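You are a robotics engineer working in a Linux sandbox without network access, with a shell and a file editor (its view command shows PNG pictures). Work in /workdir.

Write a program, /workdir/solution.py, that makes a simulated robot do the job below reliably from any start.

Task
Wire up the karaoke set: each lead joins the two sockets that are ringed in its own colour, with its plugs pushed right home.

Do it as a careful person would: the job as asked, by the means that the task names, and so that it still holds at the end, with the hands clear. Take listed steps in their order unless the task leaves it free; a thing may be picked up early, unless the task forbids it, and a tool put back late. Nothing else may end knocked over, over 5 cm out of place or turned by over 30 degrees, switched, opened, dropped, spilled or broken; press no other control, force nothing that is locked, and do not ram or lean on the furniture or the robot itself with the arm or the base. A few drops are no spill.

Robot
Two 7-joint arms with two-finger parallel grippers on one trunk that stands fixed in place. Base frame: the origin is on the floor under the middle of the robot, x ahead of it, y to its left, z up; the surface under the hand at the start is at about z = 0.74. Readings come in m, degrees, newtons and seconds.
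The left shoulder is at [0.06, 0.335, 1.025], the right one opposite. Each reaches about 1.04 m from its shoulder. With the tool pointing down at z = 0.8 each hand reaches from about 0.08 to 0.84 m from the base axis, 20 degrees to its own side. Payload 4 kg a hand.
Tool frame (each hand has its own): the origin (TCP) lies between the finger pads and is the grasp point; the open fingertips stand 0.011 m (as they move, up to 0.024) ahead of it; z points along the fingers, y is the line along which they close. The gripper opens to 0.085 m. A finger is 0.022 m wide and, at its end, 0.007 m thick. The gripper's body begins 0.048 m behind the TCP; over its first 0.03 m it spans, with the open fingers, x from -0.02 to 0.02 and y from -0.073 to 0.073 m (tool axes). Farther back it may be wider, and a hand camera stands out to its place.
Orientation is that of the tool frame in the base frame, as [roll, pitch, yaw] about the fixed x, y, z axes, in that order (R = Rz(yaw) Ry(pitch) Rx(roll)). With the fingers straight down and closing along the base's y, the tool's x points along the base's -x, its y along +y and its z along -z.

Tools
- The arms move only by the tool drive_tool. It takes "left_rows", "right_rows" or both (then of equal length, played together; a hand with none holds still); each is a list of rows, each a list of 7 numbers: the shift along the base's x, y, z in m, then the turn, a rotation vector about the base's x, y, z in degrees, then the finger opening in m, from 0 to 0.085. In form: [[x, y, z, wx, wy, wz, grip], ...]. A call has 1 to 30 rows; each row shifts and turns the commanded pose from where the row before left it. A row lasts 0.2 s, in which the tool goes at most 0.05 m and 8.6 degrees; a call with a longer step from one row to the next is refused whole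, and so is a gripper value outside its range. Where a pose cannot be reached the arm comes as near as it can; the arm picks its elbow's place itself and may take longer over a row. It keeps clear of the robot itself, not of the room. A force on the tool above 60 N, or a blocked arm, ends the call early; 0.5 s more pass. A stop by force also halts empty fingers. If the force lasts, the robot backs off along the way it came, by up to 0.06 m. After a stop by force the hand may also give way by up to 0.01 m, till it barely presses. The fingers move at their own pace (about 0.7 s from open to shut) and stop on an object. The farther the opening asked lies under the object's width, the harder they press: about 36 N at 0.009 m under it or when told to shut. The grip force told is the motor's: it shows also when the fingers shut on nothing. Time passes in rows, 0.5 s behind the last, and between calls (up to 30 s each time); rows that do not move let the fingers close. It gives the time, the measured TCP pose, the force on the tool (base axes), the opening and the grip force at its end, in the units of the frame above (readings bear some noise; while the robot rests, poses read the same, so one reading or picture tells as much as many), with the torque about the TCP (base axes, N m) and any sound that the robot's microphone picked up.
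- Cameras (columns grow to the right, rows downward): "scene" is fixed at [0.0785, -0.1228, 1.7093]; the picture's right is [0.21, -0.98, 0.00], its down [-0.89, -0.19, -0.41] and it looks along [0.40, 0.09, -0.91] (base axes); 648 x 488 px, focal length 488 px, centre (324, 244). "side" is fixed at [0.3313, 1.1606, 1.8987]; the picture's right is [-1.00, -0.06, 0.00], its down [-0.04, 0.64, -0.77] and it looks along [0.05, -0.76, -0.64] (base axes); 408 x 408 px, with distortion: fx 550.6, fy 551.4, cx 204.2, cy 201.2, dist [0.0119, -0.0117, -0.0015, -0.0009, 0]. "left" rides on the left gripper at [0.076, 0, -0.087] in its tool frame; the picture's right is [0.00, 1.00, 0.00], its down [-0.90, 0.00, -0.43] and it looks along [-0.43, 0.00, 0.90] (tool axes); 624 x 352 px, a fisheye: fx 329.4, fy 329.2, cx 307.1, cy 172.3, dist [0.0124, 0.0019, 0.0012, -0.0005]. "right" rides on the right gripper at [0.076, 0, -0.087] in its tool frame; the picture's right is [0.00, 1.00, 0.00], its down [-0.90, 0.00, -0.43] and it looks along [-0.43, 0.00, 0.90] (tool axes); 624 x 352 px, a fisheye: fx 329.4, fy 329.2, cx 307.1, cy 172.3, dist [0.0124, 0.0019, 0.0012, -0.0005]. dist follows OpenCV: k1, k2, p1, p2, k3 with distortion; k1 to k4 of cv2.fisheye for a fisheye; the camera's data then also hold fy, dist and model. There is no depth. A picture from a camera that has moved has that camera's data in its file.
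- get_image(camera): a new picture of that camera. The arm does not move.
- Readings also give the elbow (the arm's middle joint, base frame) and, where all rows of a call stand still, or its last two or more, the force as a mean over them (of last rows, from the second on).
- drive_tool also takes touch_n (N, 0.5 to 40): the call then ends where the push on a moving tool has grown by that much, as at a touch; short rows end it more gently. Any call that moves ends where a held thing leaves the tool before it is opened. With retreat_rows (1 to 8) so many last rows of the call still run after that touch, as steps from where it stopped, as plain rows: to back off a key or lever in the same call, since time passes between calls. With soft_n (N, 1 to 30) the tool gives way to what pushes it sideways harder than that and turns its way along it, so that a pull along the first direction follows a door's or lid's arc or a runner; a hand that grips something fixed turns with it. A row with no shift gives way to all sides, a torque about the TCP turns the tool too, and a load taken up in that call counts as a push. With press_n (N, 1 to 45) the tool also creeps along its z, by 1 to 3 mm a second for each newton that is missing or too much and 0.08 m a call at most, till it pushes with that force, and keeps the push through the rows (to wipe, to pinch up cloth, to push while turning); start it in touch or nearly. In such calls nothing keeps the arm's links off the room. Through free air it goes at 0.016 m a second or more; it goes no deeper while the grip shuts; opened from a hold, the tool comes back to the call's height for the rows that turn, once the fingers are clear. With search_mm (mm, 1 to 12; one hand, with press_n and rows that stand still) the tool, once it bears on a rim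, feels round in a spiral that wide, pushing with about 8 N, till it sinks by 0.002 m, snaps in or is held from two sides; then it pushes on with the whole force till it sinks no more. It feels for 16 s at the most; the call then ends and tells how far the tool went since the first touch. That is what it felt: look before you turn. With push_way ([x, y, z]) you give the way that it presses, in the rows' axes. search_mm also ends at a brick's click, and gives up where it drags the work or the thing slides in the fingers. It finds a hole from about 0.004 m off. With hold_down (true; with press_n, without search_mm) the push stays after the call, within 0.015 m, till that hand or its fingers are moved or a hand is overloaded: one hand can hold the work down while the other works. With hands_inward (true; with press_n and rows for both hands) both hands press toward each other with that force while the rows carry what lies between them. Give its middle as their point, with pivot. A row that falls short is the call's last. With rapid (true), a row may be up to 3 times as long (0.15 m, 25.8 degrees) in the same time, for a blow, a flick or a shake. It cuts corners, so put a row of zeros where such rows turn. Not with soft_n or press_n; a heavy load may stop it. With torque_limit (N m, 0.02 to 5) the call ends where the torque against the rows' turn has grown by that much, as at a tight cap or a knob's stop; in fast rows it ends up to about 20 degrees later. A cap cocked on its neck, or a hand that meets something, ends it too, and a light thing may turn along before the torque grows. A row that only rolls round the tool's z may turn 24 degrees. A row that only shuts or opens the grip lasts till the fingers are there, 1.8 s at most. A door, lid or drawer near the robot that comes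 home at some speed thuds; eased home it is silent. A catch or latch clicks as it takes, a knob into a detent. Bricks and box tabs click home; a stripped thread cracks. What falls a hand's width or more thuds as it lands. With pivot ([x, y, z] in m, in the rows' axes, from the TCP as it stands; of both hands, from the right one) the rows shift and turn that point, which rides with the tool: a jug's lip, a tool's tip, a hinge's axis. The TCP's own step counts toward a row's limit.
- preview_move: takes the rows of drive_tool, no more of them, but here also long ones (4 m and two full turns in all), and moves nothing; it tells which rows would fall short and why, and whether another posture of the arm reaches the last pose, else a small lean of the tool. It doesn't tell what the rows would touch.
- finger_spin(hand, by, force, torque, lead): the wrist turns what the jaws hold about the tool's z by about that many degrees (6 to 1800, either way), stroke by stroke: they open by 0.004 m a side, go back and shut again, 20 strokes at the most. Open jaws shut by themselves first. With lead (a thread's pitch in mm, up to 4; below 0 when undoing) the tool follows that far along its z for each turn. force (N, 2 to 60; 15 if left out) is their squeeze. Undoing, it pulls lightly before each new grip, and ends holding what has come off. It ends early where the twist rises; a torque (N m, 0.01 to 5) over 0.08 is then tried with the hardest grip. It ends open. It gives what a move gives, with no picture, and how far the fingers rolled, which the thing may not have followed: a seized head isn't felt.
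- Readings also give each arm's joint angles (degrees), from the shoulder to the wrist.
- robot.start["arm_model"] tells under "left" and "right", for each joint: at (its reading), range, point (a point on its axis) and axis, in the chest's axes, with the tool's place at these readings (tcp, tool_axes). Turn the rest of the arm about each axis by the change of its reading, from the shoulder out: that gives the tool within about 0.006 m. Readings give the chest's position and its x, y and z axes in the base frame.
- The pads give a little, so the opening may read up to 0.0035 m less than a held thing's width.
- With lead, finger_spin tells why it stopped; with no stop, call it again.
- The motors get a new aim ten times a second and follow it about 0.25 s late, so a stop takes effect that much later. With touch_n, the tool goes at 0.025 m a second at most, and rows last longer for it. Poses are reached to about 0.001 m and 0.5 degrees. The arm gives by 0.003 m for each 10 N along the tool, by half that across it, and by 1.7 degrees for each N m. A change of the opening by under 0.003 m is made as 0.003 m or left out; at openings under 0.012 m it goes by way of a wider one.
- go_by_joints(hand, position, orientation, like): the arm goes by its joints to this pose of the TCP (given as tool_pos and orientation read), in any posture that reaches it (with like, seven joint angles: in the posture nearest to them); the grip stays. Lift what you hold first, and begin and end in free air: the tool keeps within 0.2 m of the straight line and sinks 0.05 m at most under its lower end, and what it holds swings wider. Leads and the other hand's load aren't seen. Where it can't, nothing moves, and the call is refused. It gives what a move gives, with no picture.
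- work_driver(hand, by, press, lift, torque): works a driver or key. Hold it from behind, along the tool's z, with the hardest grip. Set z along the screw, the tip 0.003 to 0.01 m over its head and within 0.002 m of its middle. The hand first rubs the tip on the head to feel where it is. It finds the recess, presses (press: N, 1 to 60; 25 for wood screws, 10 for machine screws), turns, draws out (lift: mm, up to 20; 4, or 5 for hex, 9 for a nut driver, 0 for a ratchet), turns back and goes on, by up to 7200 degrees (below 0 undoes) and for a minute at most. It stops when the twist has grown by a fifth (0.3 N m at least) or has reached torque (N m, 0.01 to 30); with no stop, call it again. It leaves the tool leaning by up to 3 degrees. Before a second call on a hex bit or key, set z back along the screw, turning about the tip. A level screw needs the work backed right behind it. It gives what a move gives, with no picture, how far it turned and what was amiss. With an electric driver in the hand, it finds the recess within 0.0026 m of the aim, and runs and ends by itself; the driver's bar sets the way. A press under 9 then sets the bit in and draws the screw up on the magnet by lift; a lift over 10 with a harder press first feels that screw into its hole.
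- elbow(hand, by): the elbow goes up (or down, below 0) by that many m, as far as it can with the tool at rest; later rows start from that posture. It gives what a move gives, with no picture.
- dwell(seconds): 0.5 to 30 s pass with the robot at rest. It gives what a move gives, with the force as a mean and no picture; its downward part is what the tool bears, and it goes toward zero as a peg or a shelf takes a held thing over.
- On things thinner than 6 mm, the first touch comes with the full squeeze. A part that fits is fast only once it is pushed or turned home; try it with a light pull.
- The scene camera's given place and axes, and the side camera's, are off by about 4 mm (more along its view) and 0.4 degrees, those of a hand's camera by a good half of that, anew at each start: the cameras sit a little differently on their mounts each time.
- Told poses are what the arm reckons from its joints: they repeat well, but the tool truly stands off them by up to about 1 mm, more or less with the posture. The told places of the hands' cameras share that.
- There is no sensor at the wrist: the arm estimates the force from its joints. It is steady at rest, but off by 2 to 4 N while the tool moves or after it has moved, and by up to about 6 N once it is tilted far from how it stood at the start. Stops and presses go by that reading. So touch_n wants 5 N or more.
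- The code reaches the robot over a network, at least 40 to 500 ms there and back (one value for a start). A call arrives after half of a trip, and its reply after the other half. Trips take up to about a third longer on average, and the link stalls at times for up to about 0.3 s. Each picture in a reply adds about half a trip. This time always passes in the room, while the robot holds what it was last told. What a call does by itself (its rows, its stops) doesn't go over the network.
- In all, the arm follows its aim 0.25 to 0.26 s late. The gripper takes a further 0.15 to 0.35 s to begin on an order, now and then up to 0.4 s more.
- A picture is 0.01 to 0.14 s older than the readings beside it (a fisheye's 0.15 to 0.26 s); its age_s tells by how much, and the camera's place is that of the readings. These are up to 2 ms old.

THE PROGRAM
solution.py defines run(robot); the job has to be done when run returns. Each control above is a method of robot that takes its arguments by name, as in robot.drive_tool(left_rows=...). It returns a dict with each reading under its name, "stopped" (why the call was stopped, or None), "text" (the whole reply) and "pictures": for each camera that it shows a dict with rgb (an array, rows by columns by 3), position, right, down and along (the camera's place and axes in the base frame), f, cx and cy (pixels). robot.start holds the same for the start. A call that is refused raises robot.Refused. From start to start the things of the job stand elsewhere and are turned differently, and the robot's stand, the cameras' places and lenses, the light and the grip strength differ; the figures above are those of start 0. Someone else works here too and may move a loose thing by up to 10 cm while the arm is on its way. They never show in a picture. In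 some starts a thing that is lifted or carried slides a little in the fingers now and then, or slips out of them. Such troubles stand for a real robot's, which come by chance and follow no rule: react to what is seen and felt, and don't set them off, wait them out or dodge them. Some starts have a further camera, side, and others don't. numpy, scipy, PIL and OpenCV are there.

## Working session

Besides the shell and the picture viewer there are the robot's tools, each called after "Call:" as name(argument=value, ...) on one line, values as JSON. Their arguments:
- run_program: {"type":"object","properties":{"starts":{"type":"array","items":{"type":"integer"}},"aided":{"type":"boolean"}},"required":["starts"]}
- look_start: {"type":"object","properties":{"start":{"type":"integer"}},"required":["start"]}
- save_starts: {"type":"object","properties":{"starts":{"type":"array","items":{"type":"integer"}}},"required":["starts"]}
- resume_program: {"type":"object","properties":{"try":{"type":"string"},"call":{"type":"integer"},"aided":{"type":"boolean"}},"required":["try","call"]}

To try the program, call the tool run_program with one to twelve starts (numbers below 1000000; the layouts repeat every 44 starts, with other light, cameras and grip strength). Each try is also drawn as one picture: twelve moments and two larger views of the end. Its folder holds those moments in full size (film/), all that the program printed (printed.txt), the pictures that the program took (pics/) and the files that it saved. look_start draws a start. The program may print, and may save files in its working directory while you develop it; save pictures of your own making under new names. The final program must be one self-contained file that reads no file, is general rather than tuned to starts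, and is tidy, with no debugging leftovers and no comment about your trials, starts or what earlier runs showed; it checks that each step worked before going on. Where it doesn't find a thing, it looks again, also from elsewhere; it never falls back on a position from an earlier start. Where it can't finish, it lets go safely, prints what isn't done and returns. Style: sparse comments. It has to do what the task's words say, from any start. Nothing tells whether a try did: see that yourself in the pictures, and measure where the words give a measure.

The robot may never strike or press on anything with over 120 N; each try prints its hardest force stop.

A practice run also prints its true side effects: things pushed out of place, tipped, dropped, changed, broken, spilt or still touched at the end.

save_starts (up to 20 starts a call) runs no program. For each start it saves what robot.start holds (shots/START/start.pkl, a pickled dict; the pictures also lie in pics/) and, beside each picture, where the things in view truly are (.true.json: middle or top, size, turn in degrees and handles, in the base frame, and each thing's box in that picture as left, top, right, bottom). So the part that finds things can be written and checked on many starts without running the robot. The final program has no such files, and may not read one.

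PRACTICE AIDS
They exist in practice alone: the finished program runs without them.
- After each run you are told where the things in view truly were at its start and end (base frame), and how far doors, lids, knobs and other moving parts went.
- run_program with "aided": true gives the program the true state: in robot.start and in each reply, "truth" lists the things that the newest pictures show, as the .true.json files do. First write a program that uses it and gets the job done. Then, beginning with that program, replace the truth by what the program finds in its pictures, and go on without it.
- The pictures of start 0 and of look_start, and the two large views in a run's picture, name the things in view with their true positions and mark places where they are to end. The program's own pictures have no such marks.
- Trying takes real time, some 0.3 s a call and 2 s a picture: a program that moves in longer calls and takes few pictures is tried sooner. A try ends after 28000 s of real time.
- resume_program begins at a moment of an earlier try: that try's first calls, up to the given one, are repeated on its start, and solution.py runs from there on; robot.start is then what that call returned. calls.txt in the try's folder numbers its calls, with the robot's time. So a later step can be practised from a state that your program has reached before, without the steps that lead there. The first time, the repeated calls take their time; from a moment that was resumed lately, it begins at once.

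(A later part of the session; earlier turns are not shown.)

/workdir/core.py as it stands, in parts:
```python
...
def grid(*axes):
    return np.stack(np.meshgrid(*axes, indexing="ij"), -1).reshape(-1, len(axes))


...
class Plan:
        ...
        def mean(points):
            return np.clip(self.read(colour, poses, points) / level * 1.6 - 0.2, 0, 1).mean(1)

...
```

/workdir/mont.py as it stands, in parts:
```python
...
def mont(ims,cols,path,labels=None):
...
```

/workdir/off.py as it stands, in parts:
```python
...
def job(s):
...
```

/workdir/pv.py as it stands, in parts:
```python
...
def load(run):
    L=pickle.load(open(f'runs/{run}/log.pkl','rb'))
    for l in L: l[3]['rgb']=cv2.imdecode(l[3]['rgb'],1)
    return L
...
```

```bash
cd /workdir; cat src/e_bot.py
```

```text
# ---------------------------------------------------------------- moving

class Body:
    """The robot's readings and its moves among the things it knows of."""

    def __init__(self, robot):
        self.robot, self.read = robot, dict(robot.start)
        chest = np.array(self.read["chest position"]), np.array(self.read["chest axes"])
        self.arms = {hand: Arm(self.read["arm_model"][hand], *chest) for hand in HANDS}
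        self.opening = dict.fromkeys(HANDS, WIDE)
        self.skew = dict.fromkeys(HANDS, 0.0)
        self.random = np.random.default_rng(0)
        self.devices, self.face = [], 0.58
        self.wall = (self.arms["right"].balls(self.joints("right"), WIDE)[0, :, 1] - RADII).min() - 0.02

    def call(self, tool, **arguments):
        try:
            reply = getattr(self.robot, tool)(**arguments)
        except self.robot.Refused as refusal:
            raise Setback(f"{tool} was refused: {refusal}")
        self.read.update(reply)
        return reply

    def pose(self, hand):
        axes = Rotation.from_euler("xyz", self.read[hand + "_orientation"], degrees=True).as_matrix()
        return np.array(self.read[hand + "_tool_pos"]), axes, self.opening[hand]

    def joints(self, hand):
        return np.array(self.read[hand + "_joint angles"])

    def force(self, hand):
        return np.array(self.read[hand + "_ft_force"])

    def width(self, hand):
        return self.read[hand + "_grip_width"]

    def holds(self, hand):
        return self.opening[hand] == SHUT and self.width(hand) > 0.0012

    def look(self, hand):
        view = View(self.call("get_image", camera=hand)["pictures"][hand], self.opening[hand] == WIDE)
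        view.eye += self.skew[hand] * view.axes[0]
        return view

    def room(self, hand, without=None):
        other = HANDS[1 - HANDS.index(hand)]
        boxes = [box for device in self.devices if device is not without for box in device.boxes()]
        if not self.devices:
            boxes = [(np.array([self.face + 0.27, 0, TABLE]), 0.0, np.array([0.3, 1.0, 0.26]))]
        return Room(self.arms[hand], boxes, self.wall, self.arms[other].balls(self.joints(other), self.opening[other])[0])

    def drive(self, hand, steps, **options):
        """Runs steps (shift, turn, opening) and returns the last reply."""
        rows = [[*map(float, shift), *map(float, spin), float(opening)] for shift, spin, opening in steps]
        for k in range(0, len(rows), 30):
            self.opening[hand] = rows[k:k + 30][-1][6]
            reply = self.call("drive_tool", **{hand + "_rows": rows[k:k + 30]}, **options)
            if reply["stopped"]:
                break
        return reply

    def line(self, hand, *poses, step=0.03, **options):
        """Goes straight from pose to pose; returns why it stopped early, if it did."""
        path = [self.pose(hand)]
        for pose in poses:
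            path += between(path[-1], pose, step, 6.0)
        return self.drive(hand, [(b[0] - a[0], turn_between(a[1], b[1]), b[2]) for a, b in zip(path, path[1:])], **options)["stopped"]

    def carry(self, hand, *poses, step=0.02):
        stopped = self.line(hand, *poses, step=step)
        if stopped or not self.holds(hand):
            raise Setback(f"the {hand} hand lost its load or was stopped: {stopped}")

    def grip(self, hand, opening):
        self.drive(hand, [(np.zeros(3), np.zeros(3), opening)] * 3)

    def hop(self, hand, q, pose=None):
        """Goes straight by the joints; in halves where the robot refuses the whole swing."""
        start, carrying = self.joints(hand), self.holds(hand)
        place, axes = pose[:2] if pose else (v[0] for v in self.arms[hand].fk(q)[:2])
        angles = Rotation.from_matrix(axes).as_euler("xyz", degrees=True)
        reply = None
        if self.arms[hand].swing(start, q) < 0.15:
            try:
                reply = self.call("go_by_joints", hand=hand, position=place.tolist(), orientation=angles.tolist(), like=q.tolist())
            except Setback:
                if np.abs(q - start).max() < 15:
                    raise
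        if reply is None:
            self.hop(hand, (start + q) / 2)
            self.hop(hand, q, pose)
        elif reply["stopped"] or carrying and not self.holds(hand):
            raise Setback(f"the {hand} arm lost its load or was stopped: {reply['stopped']}")

    def travel(self, hand, ways, without=None, leash=None):
        """Goes to the start of the easiest of the ways (poses, cost), and returns its number."""
        room, onward = self.room(hand), self.room(hand, without)
        carrying = self.holds(hand)
        if carrying:
            straight = [room.follow(self.joints(hand)[None], [self.pose(hand)] + poses)[0] + extra for poses, extra in ways]
            if min(straight, default=np.inf) < 15:
                self.carry(hand, ways[np.argmin(straight)][0][0])
                return int(np.argmin(straight))
        found = [(cost + extra, k, q) for k, (poses, extra) in enumerate(ways) for q, cost in zip(*room.starts(poses, onward))]
        if not found:
            raise Setback(f"the {hand} arm cannot get there")
        found.sort(key=lambda f: f[0] + np.linalg.norm(f[2] - self.joints(hand)) / 100)
        costs, numbers, goals = (np.array(column) for column in zip(*found[:24]))
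        margins = (0.025, 0.025, 0.06 if carrying else 0.03)
        path, k = room.route(self.joints(hand), goals, costs, self.opening[hand], margins, leash, self.random)
        if path is None:
            raise Setback(f"the {hand} arm finds no free way")
        for q in path[:-1]:
            self.hop(hand, q)
        arrival = ways[numbers[k]][0][0]
        self.hop(hand, path[-1], arrival)
        if abs(arrival[2] - self.opening[hand]) > 0.002:
            self.grip(hand, arrival[2])
        return int(numbers[k])
```

```bash
cd /workdir; cat src/f_job.py
```

```text
# ---------------------------------------------------------------- the job

class Job(Body):
    def __init__(self, robot):
        super().__init__(robot)
        self.middle, self.edge = 0.0, 0.15
        self.plans = []
        self.held = dict.fromkeys(HANDS)
        self.tries = dict.fromkeys(COLOURS, 0)

    @property
    def sockets(self):
        return [socket for device in self.devices for socket in device.sockets]

    def perch(self, hand, nudge=(0.0, 0.0, 0.0)):
        """Takes the hand up to where it is out of the way and its camera looks over the table."""
        y = self.middle + 0.17 if hand == "left" else max(self.middle - 0.25, self.wall + 0.15)
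        ways = [([view_pose(np.array([self.face - back, y, TABLE]) + nudge, heading, elevation, height)],
                 abs(heading) / 4 + abs(elevation - 90) / 6 + abs(0.51 - height) / 0.02)
                for heading in (0, -25 if hand == "left" else 25) for elevation, back in ((90, 0.25), (102, 0.24)) for height in (0.51, 0.44)]
        if min(np.linalg.norm(way[0][0] - self.pose(hand)[0]) for way, _ in ways) > 0.004 or self.opening[hand] != WIDE:
            self.travel(hand, ways)

    # ------------------------------------------------------------ finding

    def find_row(self):
        """Finds the eight sockets and sorts them into the units of the row."""
        for hand in HANDS:
            self.take_bearings(View(self.robot.start["pictures"][hand]))
        rings = []
        for nudge in ((0.0, 0.0, 0.0), (0.06, 0.08, 0.0), (-0.04, -0.06, 0.0)):
            for hand in HANDS:
                y = max(self.wall + 0.55, -0.1) if hand == "left" else self.wall + 0.23
                target = np.array([self.face - 0.05, y, SOCKET_Z]) + nudge
                self.travel(hand, [([view_pose(target, heading, elevation, 0.38)], abs(heading) / 8 + abs(elevation - 66) / 6)
                                   for heading in (-20, 0, 20) for elevation in (60, 66, 74, 82)])
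                view = self.look(hand)
                rings += [(score * (1.0 - abs(place[1] - view.eye[1])), colour, place, view) for score, colour, place in self.take_bearings(view)]
            if self.sort_rings(rings):
                return
        raise Setback("the sockets were not all found")

    def take_bearings(self, view):
        """Notes where the row stands and where the table ends, and returns the rings in view."""
        rings = view.rings((0.4, -0.65), (0.85, 0.45))
        clear = [place[0] for score, _, place in rings if score > 0.6]
        if len(clear) > 2:
            self.face = float(np.percentile(clear, 70))
        if view.eye[1] < 0:
            self.wall = Plan(view, (self.face - 0.28, -0.8), (self.face - 0.07, view.eye[1] + 0.1), TABLE, 0.002).edge(1, 0.3) or self.wall
        return rings

    def sort_rings(self, rings):
        best = []
        for ring in sorted(rings, key=lambda r: -r[0]):
            if all(np.linalg.norm(ring[2] - r[2]) > 0.035 for r in best) and sum(r[1] == ring[1] for r in best) < 2:
                best.append(ring)
        if len(best) < 8:
            return False
        best.sort(key=lambda r: -r[2][1])
        devices = karaoke_set()
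        for device in devices:
            own = [best.pop(0) for _ in device.offsets]
            device.sockets = [Socket(device, ring[1], offset) for ring, offset in zip(own, device.offsets)]
            device.locate(own[0][3], [(socket, ring[2]) for socket, ring in zip(device.sockets, own)])
            if any(np.linalg.norm(socket.place - ring[2]) > 0.01 for socket, ring in zip(device.sockets, own)):
                return False
        self.devices = devices
        self.face, self.middle = max(d.place[0] for d in devices[1:3]), devices[1].place[1]
        return True

    def sight(self, view, device, doubt):
        """Locates a unit anew if the view shows its free sockets."""
        rings = []
        for socket in device.sockets:
            found = [] if socket.filled else view.rings(socket.place - doubt, socket.place + doubt)
            found = [place for score, colour, place in found if colour == socket.colour and score > 0.55
                     and all(np.linalg.norm(place - s.place) > 0.015 for s in self.sockets if s.device is not device)]
            rings += [(socket, place) for place in found[:1]]
        if rings:
            device.locate(view, rings)
        return len(rings)

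    def look_for(self, hand, device):
        for doubt, stray in ((0.07, 0.0), (0.13, 6.0), (0.13, 12.0)):
            self.travel(hand, [([view_pose(device.place, heading, elevation, distance + stray / 150)],
                                abs(heading) / 10 + ((elevation - 55) / 8) ** 2 + distance / 0.05 + self.random.uniform(0, stray))
                               for heading in (-20, 0, 20) for elevation in (55, 63, 71) for distance in (0.22, 0.28, 0.36)])
            if self.sight(self.look(hand), device, doubt):
                return
        raise Setback(f"the {device.name} is not to be found")

    def survey(self, nudge):
        """The loose plugs, as both hands see them from above."""
        plugs, self.plans = [], []
        for hand in HANDS:
            self.perch(hand, nudge)
        for hand in HANDS:
            view = self.look(hand)
            if hand == "left":
                self.edge = Plan(view, (0.1, view.eye[1] - 0.25), (self.face - 0.07, view.eye[1] + 0.1), TABLE, 0.002).edge(0, 0.65) or self.edge
            plan = Plan(view, (self.edge - 0.03, max(self.wall, view.eye[1] - 0.42)), (self.face + 0.02, view.eye[1] + 0.42), TABLE + 0.007)
            self.plans.append(plan)
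            for plug in self.loose(plan):
                plug.plan, plug.rank = plan, plug.score - 0.3 * abs(plug.middle[1] - view.eye[1])
                plugs.append(plug)
        plugs.sort(key=lambda p: -p.rank)
        plugs = [p for k, p in enumerate(plugs) if p.score > 0.5 and all(np.linalg.norm(p.middle - q.middle) > 0.014 for q in plugs[:k])]
        return [p for colour in COLOURS for p in [q for q in plugs if q.colour == colour][:len(self.free(colour))]]

    def loose(self, plan):
        seated = [(s.colour, plan.view.onto(s.place - BODY / 2 * ahead(s.device.heading), plan.z)) for s in self.sockets if s.filled]
        return [p for p in plan.plugs() if p.middle[0] > self.edge - 0.005 and not any(d.hides(p.middle) for d in self.devices)
                and all(colour != p.colour or np.linalg.norm(p.middle - place) > 0.018 for colour, place in seated)]

    def free(self, colour):
        return [s for s in self.sockets if s.colour == colour and not s.filled]

    # ------------------------------------------------------------ backing the units

    def back_up(self, device):
        """Slides a unit square against the rail behind the row, which then takes the push of the plugs."""
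        hand = "left" if device.place[1] > self.middle - 0.05 else "right"
        pushed = False
        for _ in range(5):
            self.look_for(hand, device)
            if abs(device.heading) < 1.5 and (pushed or self.face - device.place[0] < 0.002):
                break
            poses = device.push_path(self.face + DEPTH)
            self.travel(hand, [(poses, 0)], without=device)
            self.line(hand, poses[1])
            self.line(hand, *poses[2:-1], step=0.006, touch_n=32)
            self.line(hand, shifted(self.pose(hand), (poses[-1][0][0] - self.pose(hand)[0][0] + 0.03) * ahead(0)), step=0.005, touch_n=22)
            place, axes, opening = self.pose(hand)
            device.place[:2], device.heading = place[:2] + 0.02 * ahead(0)[:2], 0.0
            self.line(hand, (place - 0.03 * ahead(0), axes, opening), (place - 0.04 * ahead(0) + 0.05 * UP, axes, opening))
            pushed = True
        device.backed = True
        if abs(device.heading) < 2.0:
            device.heading = 0.0

    # ------------------------------------------------------------ picking

    def way_down(self, pose):
        """The look from above, the way to the grasp, and the lift."""
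        look = shifted(pose, 0.06 * UP - 0.03 * pose[1][:, 2], WIDE)
        look = shifted(look, min(0.0, self.face - 0.11 - look[0][0]) * ahead(0))
        return [look, shifted(pose, 0.04 * UP), pose, shifted(pose, 0.07 * UP, SHUT)]

    def choose(self, plug):
        """The easiest hand, tilt, socket and roll for the plug, if there are any."""
        sockets = sorted(self.free(plug.colour), key=lambda s: s.place @ ahead(plug.heading))
        least, best = np.inf, None
        for hand in HANDS:
            room = self.room(hand)
            for tilt in (45, 35, 52, 25):
                down = self.way_down(grasp_pose(plug, tilt))
                grasp, hold = room.effort(down), Hold(plug, down[2])
                for k, socket in enumerate(sockets):
                    for roll in ROLLS:
                        extra = abs(tilt - 45) / 15 + 6 * k + abs(roll) / 10
                        if grasp + extra < least:
                            way = hold.way_in(socket, roll)
                            apart = max(grasp, room.effort(way)) + extra
                            cost = min(apart + 5, room.effort(down + way) + extra) if apart < least else np.inf
                            if cost < least:
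                                least, best = cost, (hand, tilt, socket, roll)
        return best

    def find_again(self, hand, plug):
        plan = Plan(self.look(hand), plug.middle - 0.13, plug.middle + 0.13, TABLE + RADIUS[plug.colour], 0.0007)
        near = [p for p in self.loose(plan) if p.colour == plug.colour and p.score > 0.45]
        found = min(near, key=lambda p: np.linalg.norm(p.middle - plug.middle), default=None)
        if found is None or np.linalg.norm(found.middle - plug.middle) > 0.025 or abs(wrap(found.heading - plug.heading)) > 20:
            raise Setback(f"the {plug.colour} plug is not where it was")
        return found

    def pinch(self, hand, pose):
        """Comes down on the table and shuts the fingers."""
        self.grip(hand, pose[2])
        if self.line(hand, shifted(pose, 0.04 * UP), shifted(pose, 0.014 * UP)):
            raise Setback("the hand was stopped on its way down")
        self.line(hand, pose, step=0.005, touch_n=9)
        if self.pose(hand)[0][2] > pose[0][2] + 0.0025:
            raise Setback("the fingers came down on something")
        self.grip(hand, SHUT)

    def pick(self, plug, hand, tilt, socket, roll):
        down = self.way_down(grasp_pose(plug, tilt))
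        self.travel(hand, [(down + Hold(plug, down[2]).way_in(socket, roll), 0), (down, 8)])
        plug = self.find_again(hand, plug)
        self.pinch(hand, grasp_pose(plug, tilt))
        if abs(self.width(hand) - 2 * RADIUS[plug.colour]) > 0.002:
            raise Setback(f"the fingers did not get the {plug.colour} plug alone")
        self.held[hand] = Hold(plug, self.pose(hand))
        self.skew[hand] = self.look(hand).finger_offset()
        self.carry(hand, shifted(self.pose(hand), 0.07 * UP))

    def mate(self, colour):
        """Where the lead's other end is plugged in, if it is."""
        return next((s.place for s in self.sockets if s.colour == colour and s.filled), None)

    def set_down(self, hand, away=0.0, leash=0.28):
        """Lays what the hand holds on a free spot where the plug can be taken well."""
        hold, (place, axes, _) = self.held[hand], self.pose(hand)
        front, heading = place + axes @ hold.offset, heading_of(axes[:, 0]) + hold.flip
        mate, goal = self.mate(hold.colour), np.mean([s.place for s in self.free(hold.colour)], 0)
        spots = grid(np.arange(self.face - 0.11, self.edge + 0.08, -0.02), np.arange(self.wall + 0.12, self.middle + 0.25, 0.02), span(90, 15))
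        zone = both(strip(-0.05, 0.02, 0.0, 0.03, 0.004))
        shown = [plan.read("shown", spots, zone).mean(1) for plan in self.plans]
        crowd = np.max([sum(plan.read(c, spots, zone).mean(1) * (0.5 if c == hold.colour else 1) for c in COLOURS) for plan in self.plans], 0)
        far = np.linalg.norm(spots[:, :2] - front[:2], axis=1)
        cost = 60 * crowd + 3 * (1 - np.max(shown, 0)) + 10 * far + 50 * np.maximum(away - far, 0) + 2 * np.linalg.norm(spots[:, :2] - goal[:2], axis=1)
        cost += np.abs(wrap(spots[:, 2] - heading)) / 120 + np.abs(spots[:, 2] + (30 if hand == "left" else -30)) / 60
        if mate is not None:
            cost += 100 * np.maximum(np.linalg.norm(spots[:, :2] - mate[:2], axis=1) - leash, 0)
        room, ways = self.room(hand), []
        for k in np.argsort(cost)[:150]:
            plug = Plug(hold.colour, np.r_[spots[k, :2], TABLE + RADIUS[hold.colour]], spots[k, 2], 1.0)
            pose = hold.pose(plug.front, plug.heading)
            poses = [shifted(pose, 0.06 * UP), pose, shifted(pose, 0.07 * UP, AJAR)]
            straight = room.follow(self.joints(hand)[None], [self.pose(hand)] + poses)[0] + cost[k] - cost.min() < 15
            if (straight or len(ways) < 3 and room.effort(poses) < 10) and self.choose(plug):
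                ways.append((poses, cost[k] - cost.min()))
                if straight:
                    break
        _, down, up = ways[self.travel(hand, ways, leash=mate)][0]
        self.carry(hand, shifted(down, 0.014 * UP))
        self.line(hand, shifted(down, 0.001 * UP), step=0.005, touch_n=9)
        self.grip(hand, AJAR)
        self.line(hand, up)

    # ------------------------------------------------------------ moving a lead

    def take_lead(self, plan, colour, pieces, plug=None):
        """Lifts the lead by the easiest of its pieces (pose, radius, cost), and returns that piece's number."""
        options = []
        for k, (piece, radius, extra) in enumerate(pieces):
            extra += 40 * plan.clutter(colour, piece, radius)
            options += [(extra + abs(wrap(2 * skew)) / 60 + abs(tilt - 20) / 30 + self.random.uniform(0, 1), k, tilt, skew)
                        for skew in (0, -25, 25, -45, 45, 180, 155, -155, 135, -135) for tilt in (5, 20, 30, 40)]
        rooms = {hand: self.room(hand) for hand in HANDS}
        least, best = np.inf, None
        for extra, k, tilt, skew in sorted(options):
            down = self.way_down(pinch_pose(*pieces[k][:2], tilt, skew))
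            for hand in HANDS if extra < least else ():
                cost = extra + rooms[hand].effort(down) / 2 + (hand == "left") * (colour in ("red", "blue"))
                if cost < least:
                    least, best = cost, (hand, k, tilt, skew, down)
        if best is None:
            raise Setback(f"the {colour} lead cannot be reached")
        hand, k, tilt, skew, down = best
        piece, radius, _ = pieces[k]
        self.travel(hand, [(down, 0)])
        if radius > CABLE_RADIUS:
            piece, to_plug = self.find_again(hand, plug).pose, 0.0
        else:
            to_plug = np.linalg.norm(piece[:2] - plug.middle[:2]) if plug else 0.02
            piece, fit = Plan(self.look(hand), piece - 0.1, piece + 0.1, TABLE + 0.003, 0.0007).on_cable(colour, piece, 0.012)
            if fit < 0.15:
                raise Setback(f"the {colour} cable is not where it was")
        self.pinch(hand, pinch_pose(piece, radius, tilt, skew))
        if not self.holds(hand):
            raise Setback(f"the fingers missed the {colour} lead")
        heading = piece[2] + wrap(2 * skew) / 2
        self.held[hand] = Hold(Plug(colour, np.r_[piece[:2], TABLE + RADIUS[colour]] + to_plug * ahead(heading), heading, 1.0), self.pose(hand))
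        self.carry(hand, shifted(self.pose(hand), 0.07 * UP))
        return hand, k

    def move_aside(self, plug):
        """Brings a plug that cannot be taken where it lies to a better place."""
        trace = plug.plan.trace(plug.colour, plug.pose - 0.032 * ahead(plug.heading), 0.1)
        pieces = [(plug.pose, RADIUS[plug.colour], 0.0)]
        pieces += [(piece, CABLE_RADIUS, 4 + 0.4 * k) for k, piece in enumerate(trace[::2]) if piece[0] > self.edge + 0.012]
        hand, k = self.take_lead(plug.plan, plug.colour, pieces, plug)
        self.set_down(hand, away=np.linalg.norm(pieces[k][0][:2] - plug.middle[:2]))

    def haul_in(self, socket):
        """Follows the cable from the socket as far as it shows, and draws its hidden end toward the row."""
        start = socket.place - 0.05 * ahead(socket.device.heading)
        traces = [(plan, plan.trace(socket.colour, np.r_[plan.view.onto(start, plan.z)[:2], socket.device.heading], 0.42)) for plan in self.plans]
        plan, trace = max(traces, key=lambda t: len(t[1]))
        trace = trace[np.cumprod(trace[:, 0] > self.edge + 0.02) > 0]
        numbers = range(len(trace) - 1, max(len(trace) - 22, 20), -2)
        hand, k = self.take_lead(plan, socket.colour, [(trace[n] + [0, 0, 180], CABLE_RADIUS, 0.25 * (len(trace) - n)) for n in numbers])
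        leash = 0.03 + 0.005 * numbers[k]
        place, axes, _ = self.pose(hand)
        highs = [socket.place - back * ahead(0) + UP * min(np.sqrt(max(leash ** 2 - back ** 2, 0.003)), 0.24) for back in (0.1, 0.13, 0.16)]
        self.travel(hand, [([(high, turn(UP, spin) @ axes, SHUT)], 2 * n + abs(spin) / 30) for n, high in enumerate(highs) for spin in (0, -45, 45)])
        self.set_down(hand, away=0.08, leash=leash - 0.03)

    # ------------------------------------------------------------ plugging

    def push(self, hand, home, way, most):
        """Pushes along the line to the home pose, undoing the arm's sag, till the plug snaps in; then eases off."""
        zero, aim = self.force(hand) @ way, self.pose(hand)
        snapped, push = False, 0.0
        for _ in range(40):
            place, axes, opening = self.pose(hand)
            left = (home[0] - place) @ way
            if snapped or push > most or left < -0.004:
                break
            shift = home[0] - place - left * way + way * (0.003 if push > 2 or left < 0.016 else 0.005)
            spin = turn_between(axes, home[1])
            aim = aim[0] + shift, turn(spin, 1.0) @ aim[1], opening
            reply = self.drive(hand, [(shift, spin, opening), (0 * shift, 0 * spin, opening)])
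            snapped = "heard:" in reply["text"] and any(word in reply["text"].split("heard:")[1].split("\n")[0] for word in ("snap", "click"))
            push = zero - self.force(hand) @ way
        place, axes, opening = self.pose(hand)
        shift, spin = 0.85 * (place - aim[0]), 0.85 * turn_between(aim[1], axes)
        self.drive(hand, [(shift / 2, spin / 2, opening)] * 2)
        return snapped

    def push_from_behind(self, hand, socket, hold, roll):
        """Takes the half-seated plug by its relief, so that the fingertips bear on the back of its body."""
        way = ahead(socket.device.heading)
        axes = hand_axes(socket.device.heading, hold.tilt, roll)
        home = socket.place - BODY * way - axes @ [0.011, 0, 0.024], axes, SHUT
        start = shifted(home, -0.009 * way - 0.003 * UP, 0.024)
        self.grip(hand, 0.024)
        self.line(hand, start, step=0.01)
        self.grip(hand, SHUT)
        return self.push(hand, home, way, 48)

    def check_seat(self, hand, socket):
        """Lets go, backs away and measures how far the plug stands out from home."""
        way = ahead(socket.device.heading)
        self.grip(hand, AJAR)
        self.line(hand, shifted(self.pose(hand), 0.03 * UP - 0.005 * way), shifted(self.pose(hand), 0.06 * UP - 0.03 * way), step=0.015)
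        self.grip(hand, WIDE)
        plan = Plan(self.look(hand), socket.place - [0.16, 0.1, 0], socket.place + [0.02, 0.1, 0], SOCKET_Z, 0.0007)
        return plan.shoulder(socket.colour, socket.place, socket.device.heading)

    def plug_in(self, hand, socket):
        hold = self.held[hand]
        roll = ROLLS[self.travel(hand, [(hold.way_in(socket, r), abs(r) / 10) for r in ROLLS], leash=self.mate(socket.colour))]
        self.carry(hand, hold.way_in(socket, roll)[1], step=0.015)
        found = [place for _, colour, place in self.look(hand).rings(socket.place - 0.02, socket.place + 0.02) if colour == socket.colour]
        if not found:
            raise Setback(f"{socket} is not where it was")
        socket.device.place += found[0] - socket.place
        way = ahead(socket.device.heading)
        _, before, home = hold.way_in(socket, roll)
        self.carry(hand, shifted(before, 0.012 * way), step=0.006)
        socket.filled = self.push(hand, home, way, 36) or self.push_from_behind(hand, socket, hold, roll)
        self.check_seat(hand, socket)
        if not socket.filled:
            raise Setback(f"the plug did not go home in {socket}")

    # ------------------------------------------------------------ all of it

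    def let_go(self):
        for hand in HANDS:
            if self.holds(hand) and self.pose(hand)[0][2] > TABLE + 0.04:
                try:
                    self.line(hand, shifted(self.pose(hand), max(0, TABLE + 0.1 - self.pose(hand)[0][2]) * UP))
                    self.set_down(hand)
                except Setback as setback:
                    print(setback)
            place, axes, _ = self.pose(hand)
            if self.opening[hand] == SHUT:
                self.grip(hand, AJAR)
            if place[2] < TABLE + 0.1:
                self.line(hand, shifted(self.pose(hand), 0.06 * UP - 0.02 * axes[:, 2]))

    def next_step(self):
        if not self.devices:
            self.find_row()
        for device in self.devices:
            if not device.backed and (abs(device.heading) > 1.0 or self.face - device.place[0] > 0.003):
                for hand in HANDS:
                    self.perch(hand)
                self.back_up(device)
        plugs = self.survey(self.random.uniform(-0.04, 0.04, 3) * [1, 1, 0] * (max(self.tries.values()) > 2))
        leads = {colour: sorted((p for p in plugs if p.colour == colour), key=lambda p: -p.middle[0]) for colour in COLOURS if self.free(colour)}
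        colour = min(leads, key=lambda c: (self.tries[c] // 5, len(self.free(c)) + 2 * (not leads[c]), self.face - max((p.middle[0] for p in leads[c]), default=0)))
        self.tries[colour] += 1
        own = leads[colour]
        if not own:
            if self.mate(colour) is None or self.tries[colour] % 3 == 1:
                raise Setback(f"no loose {colour} plug is in sight")
            return self.haul_in(next(s for s in self.sockets if s.colour == colour and s.filled))
        if own[-1].middle[0] < self.edge + 0.07:
            own.reverse()
        for plug in own if self.tries[colour] % 4 else ():
            choice = plug.plan.clutter(colour, plug.pose, RADIUS[colour]) < 0.02 and self.choose(plug)
            if choice:
                self.pick(plug, *choice)
                self.plug_in(choice[0], choice[2])
                self.tries[colour] = 0
                return
        self.move_aside(max(own, key=lambda p: p.score // 0.6 - abs(p.middle[0] - self.face + 0.17)))

    def work(self):
        idle = 0
        while idle < 12 and not (self.devices and all(s.filled for s in self.sockets)):
            done = sum(s.filled for s in self.sockets)
            try:
                self.next_step()
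            except Setback as setback:
                print(setback)
                self.let_go()
            idle = 0 if sum(s.filled for s in self.sockets) > done else idle + 1
        for hand in HANDS:
            self.perch(hand)
        for socket in self.sockets:
            if not socket.filled:
                print(f"Not done: {socket} is still empty.")


def run(robot):
    Job(robot).work()
```

```bash
cd /workdir; cat dbg.py; cat lg.sh ed.py off.py pv.py t5.py t6.py; ls runs; ls shots; nproc
```

```text
# ======== debug wrapper ========
import pickle as _pk, time as _tm, traceback as _tb, builtins as _bi
np.set_printoptions(precision=4, suppress=True, linewidth=200)
_LOG = []; _ST = []; _F = open('log.txt', 'w'); _TRUTH = {}
def _w(*a): _bi.print(*a, file=_F, flush=True)
_short = []
def print(*a):
    _w('!!', *a); _short.append(' '.join(map(str, a))[:90])
_call = Body.call
def _c(self, tool, **k):
    r = _call(self, tool, **k); self.n = getattr(self, 'n', 0) + 1
    h = k.get('hand') or k.get('camera') or ('left' if 'left_rows' in k else 'right')
    tag = '>'.join(_ST)
    if tool == 'get_image':
        pic = dict(r['pictures'][h]); pic['rgb'] = cv2.imencode('.png', pic['rgb'])[1]
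        _LOG.append((self.n, tag, h, pic, {a: b for a, b in self.read.items() if a not in ('pictures', 'arm_model', 'truth')}, r.get('truth')))
        _w(self.n, tag, 'PIC', len(_LOG) - 1, h)
    elif h in HANDS:
        L = self.read
        ex = [l for l in r['text'].split('\n') if l.split(':')[0] not in self.robot.start and 'allow a turn' not in l and 'so far' not in l and 'mean force' not in l]
        _w(self.n, tag, h[0], tool[:2], 't', L['clock'], L[h + '_tool_pos'], L[h + '_orientation'], 'F', L[h + '_ft_force'], 'g', L[h + '_grip_width'], L[h + '_grip_force'],
           ([round(x) for x in L[h + '_joint angles']], round(float(np.abs(self.joints(h) - k['like']).max()), 1)) if tool[:2] == 'go' else '', r['stopped'] or '', ex or '')
    return r
Body.call = _c
def _d(v):
    if isinstance(v, Plug): return f'<{v.colour} {v.front[:2].round(4).tolist()} h{v.heading:.0f} s{v.score:.2f}>'
    if isinstance(v, Device): return f'<{v.name} {v.place[:2].round(4).tolist()} h{v.heading:.1f}>'
    if isinstance(v, Socket): return f'<{v.colour}@{v.device.name} {v.place[:2].round(4).tolist()}>'
    if isinstance(v, (list, tuple)): return '[' + ' '.join(_d(x) for x in v) + ']' if len(v) < 12 else '..'
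    if isinstance(v, float): return f'{v:.4f}'
    return str(v) if isinstance(v, (str, int, bool, type(None))) else '_'
def _wrap(name):
    f = getattr(Job, name)
    def g(self, *a, **k):
        _ST.append(name); t = _tm.process_time(); name == 'choose' or _w('+', name, _d(a))
        try:
            r = f(self, *a, **k)
            if not (name == 'choose' and 'set_down' in _ST): _w('-', name, _d(r), _d([x for x in a if isinstance(x, (Device, Socket))]), f'cpu {_tm.process_time() - t:.1f}',
               (_d(self.devices), 'wall', round(self.wall, 3), 'edge', round(self.edge, 3)) if name == 'find_row' else '', self.skew if name == 'pick' else '')
            if name == 'push_from_behind': _short.append(f'behind {r}')
            return r
        finally: _ST.pop()
    setattr(Job, name, g)
for _n in 'find_row sight survey back_up choose look_at pick push push_from_behind plug_in let_go move_aside haul_in take_lead find_again set_down check_seat'.split():
    if hasattr(Job, _n): _wrap(_n)
_run = run
def run(robot):
    try: _run(robot)
    except Exception: _w(_tb.format_exc()); _short.append('CRASH ' + _tb.format_exc()[-300:])
    _pk.dump(_LOG, open('log.pkl', 'wb'))
    _bi.print(' | '.join(_short)[:700], f'cpu {_tm.process_time():.0f}')
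#!/bin/bash
grep -E '^(!!|- (survey|choose|push_f|find_row|back_up|sight|set_down|take_lead|haul_in|check_seat)|Traceback|  File|\w*Error)|thud|above 60|blocked' runs/$1/log.txt | sed -E 's/ cpu [0-9.]+//; s/ \[\]//; s/(0\.[0-9]{3})[0-9]/\1/g; s/0\././g; s/<(yellow|white|red|blue) \[/<\1[/g; s/yellow/y/g; s/white/w/g; s/blue/b/g' | cut -c1-${2:-170}
def sub(f,a,b):
    f='src/'+f+'.py'; s=open(f).read(); assert s.count(a)==1,(f,a,s.count(a)); open(f,'w').write(s.replace(a,b))
def cut(f,a,b,new):
    f='src/'+f+'.py'; s=open(f).read(); assert s.count(a)==1,(f,a,s.count(a)); i=s.index(a); k=s.index(b,i+1) if b else len(s); open(f,'w').write(s[:i]+new+s[k:])
import pickle,glob,json,numpy as np,data
from core import *
np.set_printoptions(precision=3, suppress=True, linewidth=200)
class R:
    class Refused(Exception): pass
def truth(s):
    T=[]
    for f in glob.glob(f'shots/{s}/pics/*.true.json'):
        d=json.load(open(f)); d=d['things'] if isinstance(d,dict) and 'things' in d else d
        for t in d:
            if not any(u['name']==t['name'] and np.linalg.norm(np.subtract(u['centre'],t['centre']))<0.004 for u in T):T.append(t)
    return T
def job(s):
    r=R(); r.start=pickle.load(open(f'shots/{s}/start.pkl','rb')); j=Job(r); T=truth(s)
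    D=karaoke_set(); N=dict(zip(data.SOCK,D))
    pl=[t for t in T if t['name']=='disc player'][0]
    sp=[t for t in T if t['name']=='powered speaker'][0]
    face=min((0.56,.61,.66,.71),key=lambda f:abs(f-max(pl['centre'][0],sp['centre'][0])+.075-0.01))
    yp=min((0,-.05,-.1),key=lambda y:abs(y-pl['centre'][1]))
    for n,d in N.items():
        t=[t for t in T if t['name']==n][0]
        d.place=np.array([face,t['centre'][1],SOCKET_Z]); d.heading=0.0
        d.sockets=[Socket(d,c,o) for c,o in data.SOCK[n]]
    j.devices=D; j.face=face; j.middle=yp; j.wall=yp-.487; j.edge=face-.304
    P=[Plug(c,f-ahead(h)*BODY/2,h,1) for c,f,h in data.plugs(T)]
    return j,P
import sys,pickle,cv2,numpy as np
from mont import mont
def load(run):
    L=pickle.load(open(f'runs/{run}/log.pkl','rb'))
    for l in L: l[3]['rgb']=cv2.imdecode(l[3]['rgb'],1)
    return L
if __name__=='__main__':
    L=load(sys.argv[1])
    if len(sys.argv)==2:
        print(' '.join(f'{k}:{l[0]}{l[1].split(">")[-1][:6]}{l[2][0]}' for k,l in enumerate(L)))
    else:
        ks=[int(a) for a in sys.argv[2:]]
        mont([L[k][3]['rgb'] for k in ks],min(len(ks),2 if len(ks)<7 else 3),'v/m.png',[f'{k} {L[k][1]} {L[k][2]}' for k in ks])
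from off import *
import pv,sys
from mont import mont
L=pv.load(sys.argv[1]); ims=[]
for k in map(int,sys.argv[2:]):
    l=L[k]; v=View(l[3]); T=l[5]
    plan=Plan(v,(.2,v.eye[1]-.35),(.62,v.eye[1]+.35),TABLE+.007)
    xs,ys=np.arange(.2,.62,.001),np.arange(v.eye[1]-.35,v.eye[1]+.35,.001)
    im=np.clip(np.exp(v.at(grid(xs,ys,[plan.z])).reshape(len(xs),len(ys),3))*1.3-8,0,255).astype(np.uint8)
    tr=[plan.trace(p.colour,p.pose-.03*ahead(p.heading),.4) for p in plan.plugs() if p.score>.5]
    for t in T:
        if t['name'].endswith('plug') and t['centre'][2]>.77:
            tr.append(plan.trace(t['name'][:-5],np.r_[v.onto(np.array(t['centre'])-[.03,0,0],plan.z)[:2],0],.45))
    for t in tr:
        for x,y,h in t: cv2.circle(im,(int((y-ys[0])*1000)+3,int((x-.2)*1000)+3),1,(255,0,255),-1)
    ims.append(im[::-1,::-1])
mont(ims,2,'v/m.png')
from off import *
import time
for s in range(30):
    try: j,P=job(s)
    except Exception as e: continue
    for h in HANDS:
        y=j.middle+.17 if h=='left' else j.middle-.25
        q,c=j.room(h).starts([view_pose(np.array([j.face-.255,y,TABLE]),0,90,.5)])
        if len(q): j.read[h+'_joint angles']=q[c.argmin()]
        else: print('noperch',h)
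    o=[];t=time.time()
    for p in sorted(P,key=lambda p:(p.colour,-p.middle[0])):
        c=j.choose(p)
        o.append(f'{p.colour[0]}:'+(f'{c[0][0]}{c[1]}{c[2].device.name[:2]}{c[3]}' if c else f'NONE({j.face-p.middle[0]:.3f},{p.heading:.0f})'))
    print(s,j.face,' '.join(o),f'{time.time()-t:.0f}s')
003_start0
004_start0
005_start0
006_start0
007_start0
008_start0
009_start2
009_start7
010_start10
010_start12
010_start13
010_start2
010_start20
010_start25
010_start26
010_start8
011_start0
012_start0
013_start0
014_start0
015_start0
016_start0
016_start1
017_start0
017_start1
018_start1
018_start2
018_start3
0
1
10
11
12
13
14
15
16
17
18
19
2
20
21
22
23
24
25
26
27
28
29
3
4
5
6
7
8
9
2
```

View /workdir/start0/pics/000_scene.png

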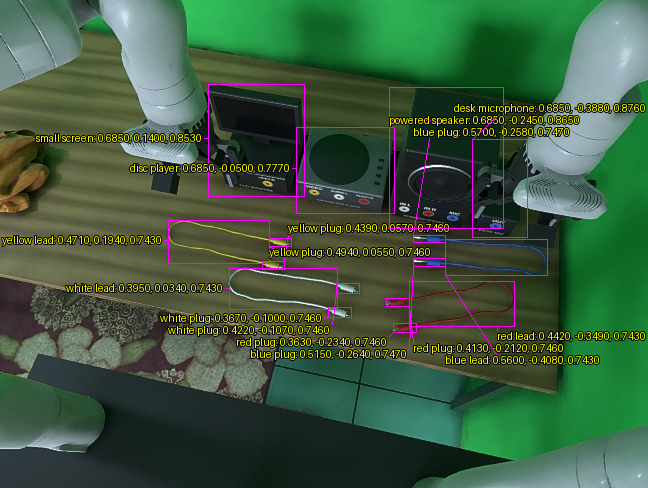

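```bash
cd /workdir; cat data.py mont.py; cat > lay.py <<'E'
from off import *
from mont import mont
import sys
ims=[];names=[]
for s in map(int,sys.argv[1:]):
    st=pickle.load(open(f'shots/{s}/start.pkl','rb')); p=st['pictures']['scene']
    try: j,P=job(s); f,m=j.face,j.middle
    except Exception: f,m=.64,-.05
    xs=np.arange(f+.04,f-.33,-.0018); ys=np.arange(m+.36,m-.5,-.0018)
    pts=grid(xs,ys,[.744]); c=(pts-p['position'])@np.array([p['right'],p['down'],p['along']]).T
    u=p['cx']+p['f']*c[:,0]/c[:,2]; v=p['cy']+p['f']*c[:,1]/c[:,2]
    im=cv2.remap(p['rgb'],u.reshape(len(xs),-1).astype('f'),v.reshape(len(xs),-1).astype('f'),cv2.INTER_CUBIC)
    im=np.clip(im*(95/np.median(im[60:,:,:].mean(-1))),0,255).astype(np.uint8)
    ims.append(im);names.append(f'{s} f{f}')
mont(ims,3,'v/m.png',names)
E
python lay.py $(seq 1 15)
```

```text
import pickle,glob,json,numpy as np
def ah(h): return np.array([np.cos(np.radians(h)),np.sin(np.radians(h)),0])
def pics(starts=True):
    out=[]
    for d in sorted(glob.glob('runs/010_start*')):
        L=pickle.load(open(d+'/log.pkl','rb'))
        T=[]
        for l in L:
            for t in l[4] or []:
                if not any(u['name']==t['name'] and np.linalg.norm(np.subtract(u['centre'],t['centre']))<0.004 for u in T):T.append(t)
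        for l in L: out.append((d.split('start')[1]+'_'+l[0],l[2],T))
    if starts:
      for s in range(30):
        T=[]
        for f in glob.glob(f'shots/{s}/pics/*.true.json'):
            d=json.load(open(f)); d=d['things'] if isinstance(d,dict) and 'things' in d else d
            for t in d:
                if not any(u['name']==t['name'] and np.linalg.norm(np.subtract(u['centre'],t['centre']))<0.004 for u in T):T.append(t)
        S=pickle.load(open(f'shots/{s}/start.pkl','rb'))
        for c in('left','right'): out.append((f's{s}_{c}',S['pictures'][c],T))
    return out
def plugs(T):
    out=[]
    for t in T:
        if t['name'].endswith(' plug'):
            col=t['name'][:-5];h=t['yaw']+(90 if col in('red','blue') else -90);L=t['size'][2];pin=.03 if col=='blue' else .01
            out.append((col,np.r_[t['centre'][:2],.74+t['size'][0]/2]+ah(h)*(L/2-pin),h))
    return out
SOCK={'small screen':[('yellow',-.03)],'disc player':[('yellow',.055),('white',0),('red',-.055)],'powered speaker':[('white',.054),('red',0),('blue',-.054)],'desk microphone':[('blue',0)]}
def rings(T):
    out=[]
    for t in T:
        for col,o in SOCK.get(t['name'],[]):
            h=t['yaw']+90;out.append((col,np.r_[t['centre'][:2],.782]-.075*ah(h)+o*ah(h+90),h,t['name']))
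    return out
import sys,pickle,numpy as np,cv2
def mont(ims,cols,path,labels=None):
    h=max(i.shape[0] for i in ims); w=max(i.shape[1] for i in ims)
    rows=(len(ims)+cols-1)//cols
    M=np.zeros((rows*h,cols*w,3),np.uint8)
    for k,i in enumerate(ims):
        i=np.ascontiguousarray(i).copy()
        if labels: cv2.putText(i,str(labels[k]),(4,16),0,0.55,(255,255,0),2)
        M[k//cols*h:k//cols*h+i.shape[0],k%cols*w:k%cols*w+i.shape[1]]=i
    cv2.imwrite(path,M[...,::-1])
if __name__=='__main__':
    for b in range(0,30,6):
        S=[pickle.load(open(f'shots/{s}/start.pkl','rb')) for s in range(b,b+6)]
        mont([s['pictures']['scene']['rgb'] for s in S],3,f'v/scene{b}.png',list(range(b,b+6)))
```

View /workdir/v/m.png

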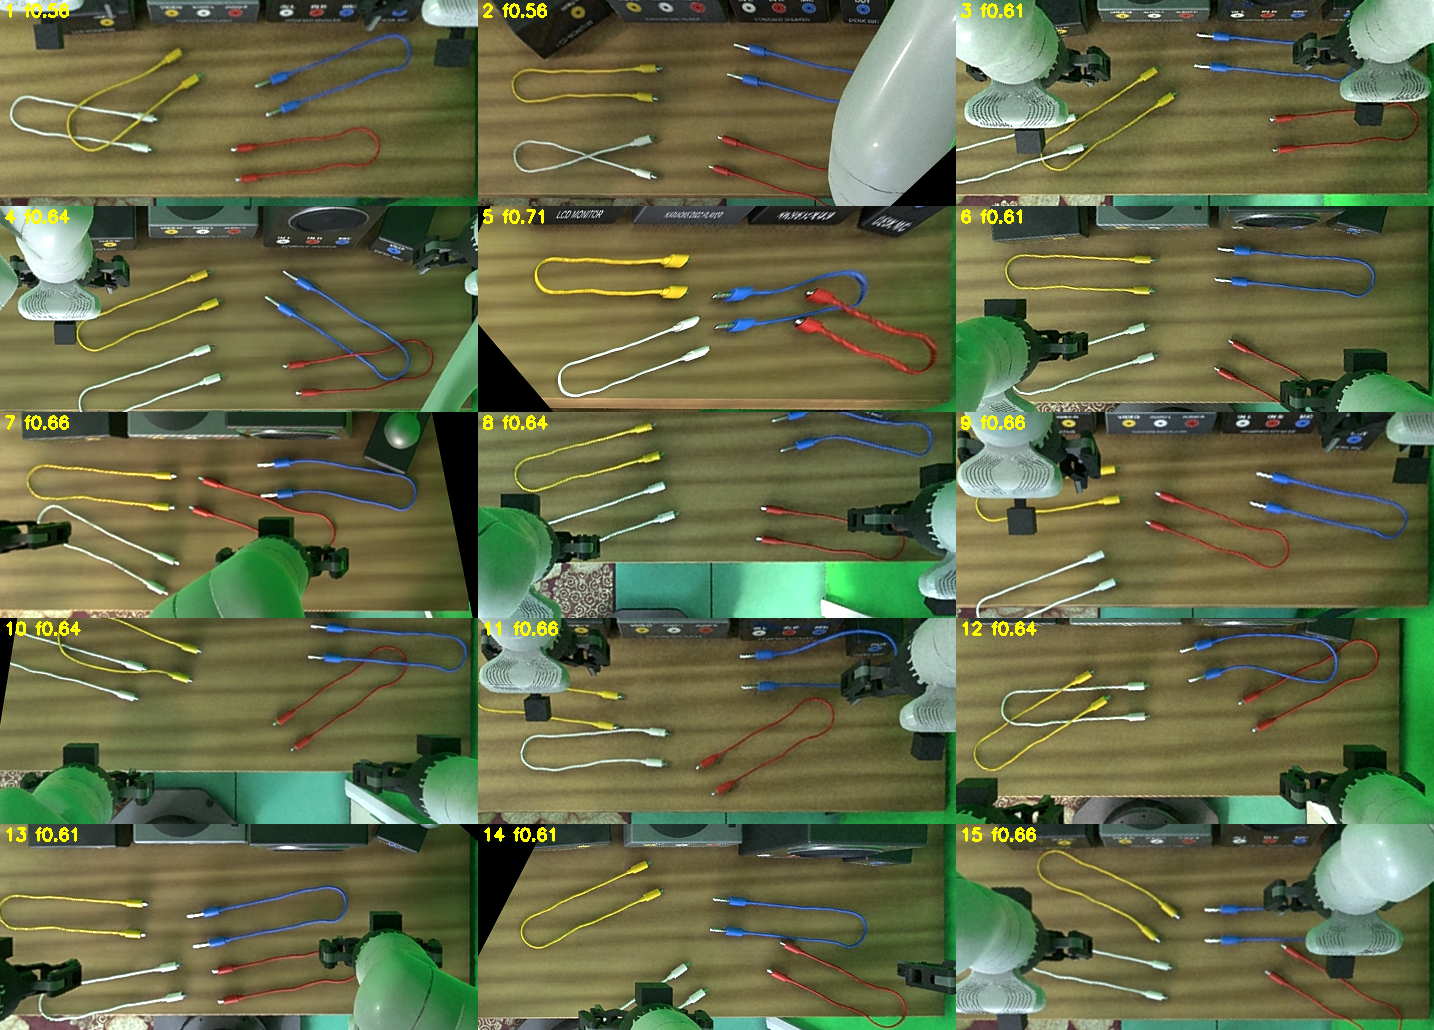

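```bash
cd /workdir; ls runs/017_start0 runs/017_start0/film; for r in 017_start0 018_start2 018_start3; do python pv.py $r; done
```

```text
runs/017_start0:
calls.txt
film
film.png
log.pkl
log.txt
pics
printed.txt
solution.py

runs/017_start0/film:
00_0s.png
01_65s.png
02_155s.png
03_253s.png
04_408s.png
05_642s.png
06_988s.png
07_1216s.png
08_1513s.png
09_1878s.png
10_2436s.png
11_2970s.png
0:2find_rl 1:4find_rr 2:7surveyl 3:8surveyr 4:10take_cr 5:23surveyl 6:24surveyr 7:26look_al 8:31pickl 9:35plug_il 10:51check_l 11:53surveyl 12:54surveyr 13:56take_cl 14:69surveyl 15:70surveyr 16:72look_al 17:77pickl 18:81plug_il 19:95check_l 20:98surveyl 21:99surveyr 22:101take_cr 23:114surveyl 24:115surveyr 25:117take_cl 26:131surveyl 27:132surveyr 28:134take_cr 29:147surveyl 30:148surveyr 31:150take_cr 32:163surveyl 33:164surveyr 34:166take_cr 35:179surveyl 36:180surveyr 37:182take_cr 38:195surveyl 39:196surveyr 40:198take_cr 41:211surveyl 42:212surveyr 43:214take_cr 44:227surveyl 45:228surveyr 46:230take_cr 47:243surveyl 48:244surveyr 49:246look_ar 50:251pickr 51:255plug_ir 52:275check_r 53:277surveyl 54:278surveyr 55:280take_cl 56:293surveyl 57:294surveyr 58:297take_cr 59:311surveyl 60:312surveyr 61:314take_cr 62:327surveyl 63:328surveyr 64:330take_cr 65:343surveyl 66:344surveyr 67:346take_cr 68:359surveyl 69:360surveyr 70:362take_cr 71:375surveyl 72:376surveyr 73:379take_cr 74:387surveyl 75:388surveyr 76:390take_cr 77:404surveyl 78:405surveyr 79:407take_cr 80:420surveyl 81:421surveyr 82:424take_cr 83:437surveyl 84:438surveyr 85:440take_cr 86:453surveyl 87:454surveyr 88:457take_cr 89:471surveyl 90:472surveyr 91:474take_cr 92:487surveyl 93:488surveyr 94:490take_cr 95:503surveyl 96:504surveyr 97:506take_cr 98:519surveyl 99:520surveyr 100:522take_cr 101:535surveyl 102:536surveyr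 103:538take_cl 104:551surveyl 105:552surveyr 106:554take_cr 107:567surveyl 108:568surveyr 109:570take_cl 110:583surveyl 111:584surveyr 112:586take_cr 113:599surveyl 114:600surveyr 115:602take_cl 116:615surveyl 117:616surveyr 118:618take_cl 119:631surveyl 120:632surveyr 121:634take_cr 122:647surveyl 123:648surveyr 124:650take_cr 125:663surveyl 126:664surveyr 127:666take_cr 128:679surveyl 129:680surveyr 130:682take_cr 131:695surveyl 132:696surveyr 133:698take_cr 134:711surveyl 135:712surveyr 136:714take_cr 137:727surveyl 138:728surveyr 139:730take_cr 140:743surveyl 141:744surveyr 142:746take_cr 143:759surveyl 144:760surveyr 145:762take_cr 146:775surveyl 147:776surveyr 148:778take_cl 149:791surveyl 150:792surveyr 151:794take_cr 152:807surveyl 153:808surveyr 154:810take_cr 155:823surveyl 156:824surveyr 157:826take_cr 158:839surveyl 159:840surveyr 160:842take_cr 161:855surveyl 162:856surveyr 163:858take_cr 164:871surveyl 165:872surveyr 166:874take_cr 167:887surveyl 168:888surveyr 169:890take_cr 170:903surveyl 171:904surveyr 172:906take_cr 173:919surveyl 174:920surveyr 175:922take_cr 176:935surveyl 177:936surveyr 178:938take_cr 179:952surveyl 180:953surveyr 181:955take_cr 182:968surveyl 183:969surveyr 184:971take_cl 185:984surveyl 186:985surveyr 187:987take_cr 188:1000surveyl 189:1001surveyr 190:1003take_cr 191:1016surveyl 192:1017surveyr 193:1019take_cr 194:1032surveyl 195:1033surveyr 196:1035take_cr 197:1048surveyl 198:1049surveyr 199:1051take_cr 200:1064surveyl 201:1065surveyr 202:1067take_cr 203:1080surveyl 204:1081surveyr 205:1083take_cr 206:1096surveyl 207:1097surveyr 208:1099take_cr 209:1112surveyl 210:1113surveyr 211:1115take_cr 212:1128surveyl 213:1129surveyr 214:1132look_al 215:1137pickl 216:1141plug_il 217:1161check_l 218:1164surveyl 219:1165surveyr 220:1167look_ar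 221:1172pickr 222:1176plug_ir 223:1191check_r 224:1194surveyl 225:1195surveyr 226:1197take_cr 227:1210surveyl 228:1211surveyr 229:1214look_ar 230:1219pickr 231:1223plug_ir 232:1237check_r 233:1239surveyl 234:1240surveyr 235:1243look_al 236:1248pickl 237:1252plug_il 238:1267check_l 239:1269surveyl 240:1270surveyr 241:1273look_al 242:1278pickl 243:1282plug_il 244:1300check_l
0:2find_rl 1:4find_rr 2:8back_ul 3:15back_ul 4:18back_ul 5:22back_ur 6:31back_ur 7:34surveyl 8:35surveyr 9:38find_ar 10:51surveyl 11:52surveyr 12:54find_ar 13:67surveyl 14:68surveyr 15:70find_ar 16:75pickr 17:79plug_ir 18:100check_r 19:103surveyl 20:104surveyr 21:106find_ar 22:119surveyl 23:120surveyr 24:123find_ar 25:136surveyl 26:137surveyr 27:140find_ar 28:155surveyl 29:156surveyr 30:158find_ar 31:172surveyl 32:173surveyr 33:176find_ar 34:191surveyl 35:192surveyr 36:194find_al 37:199pickl 38:203plug_il 39:217check_l 40:220surveyl 41:221surveyr 42:223find_al 43:228pickl 44:232plug_il 45:245check_l 46:248surveyl 47:249surveyr 48:252surveyl 49:253surveyr 50:256find_al 51:261pickl 52:265plug_il 53:280check_l 54:284surveyl 55:285surveyr 56:288find_ar 57:293pickr 58:297plug_ir 59:313check_r 60:317surveyl 61:318surveyr 62:321find_al 63:326pickl 64:330plug_il 65:345check_l 66:348surveyl 67:349surveyr 68:352find_al 69:357pickl 70:361plug_il 71:376check_l 72:380surveyl 73:381surveyr 74:383find_ar 75:395surveyl 76:396surveyr 77:398find_ar 78:410surveyl 79:411surveyr 80:413find_ar 81:425surveyl 82:426surveyr 83:429find_ar 84:445surveyl 85:446surveyr 86:449find_ar 87:461surveyl 88:462surveyr 89:465find_ar 90:477surveyl 91:478surveyr 92:480find_ar 93:491surveyl 94:492surveyr 95:495find_ar 96:508surveyl 97:509surveyr 98:512surveyl 99:513surveyr 100:516surveyl 101:517surveyr 102:520find_ar 103:532surveyl 104:533surveyr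 105:536find_ar
0:2find_rl 1:4find_rr 2:8back_ul 3:15back_ul 4:18back_ur 5:20surveyl 6:21surveyr 7:24find_ar 8:38surveyl 9:39surveyr 10:41find_ar 11:55surveyl 12:56surveyr 13:58find_ar 14:72surveyl 15:73surveyr 16:75find_ar 17:89surveyl 18:90surveyr 19:92find_ar 20:106surveyl 21:107surveyr 22:109find_al 23:114pickl 24:118plug_il 25:131check_l 26:134surveyl 27:135surveyr 28:137find_al 29:142pickl 30:146plug_il 31:160check_l 32:163surveyl 33:164surveyr 34:167find_al 35:172pickl 36:176plug_il 37:192check_l 38:196back_ul 39:199surveyl 40:200surveyr 41:202take_ll 42:216surveyl 43:217surveyr 44:220find_ar 45:225pickr 46:229plug_ir 47:242check_r 48:246surveyl 49:247surveyr 50:249find_ar 51:254pickr 52:258plug_ir 53:275check_r 54:278surveyl 55:279surveyr 56:282find_al 57:287pickl 58:291plug_il 59:304check_l 60:308surveyl 61:309surveyr 62:311find_ar 63:325surveyl 64:326surveyr 65:328find_ar 66:343surveyl 67:344surveyr 68:346find_ar 69:360surveyl 70:361surveyr 71:363find_ar 72:379surveyl 73:380surveyr 74:382find_al 75:387pickl 76:391plug_il 77:411check_l
```

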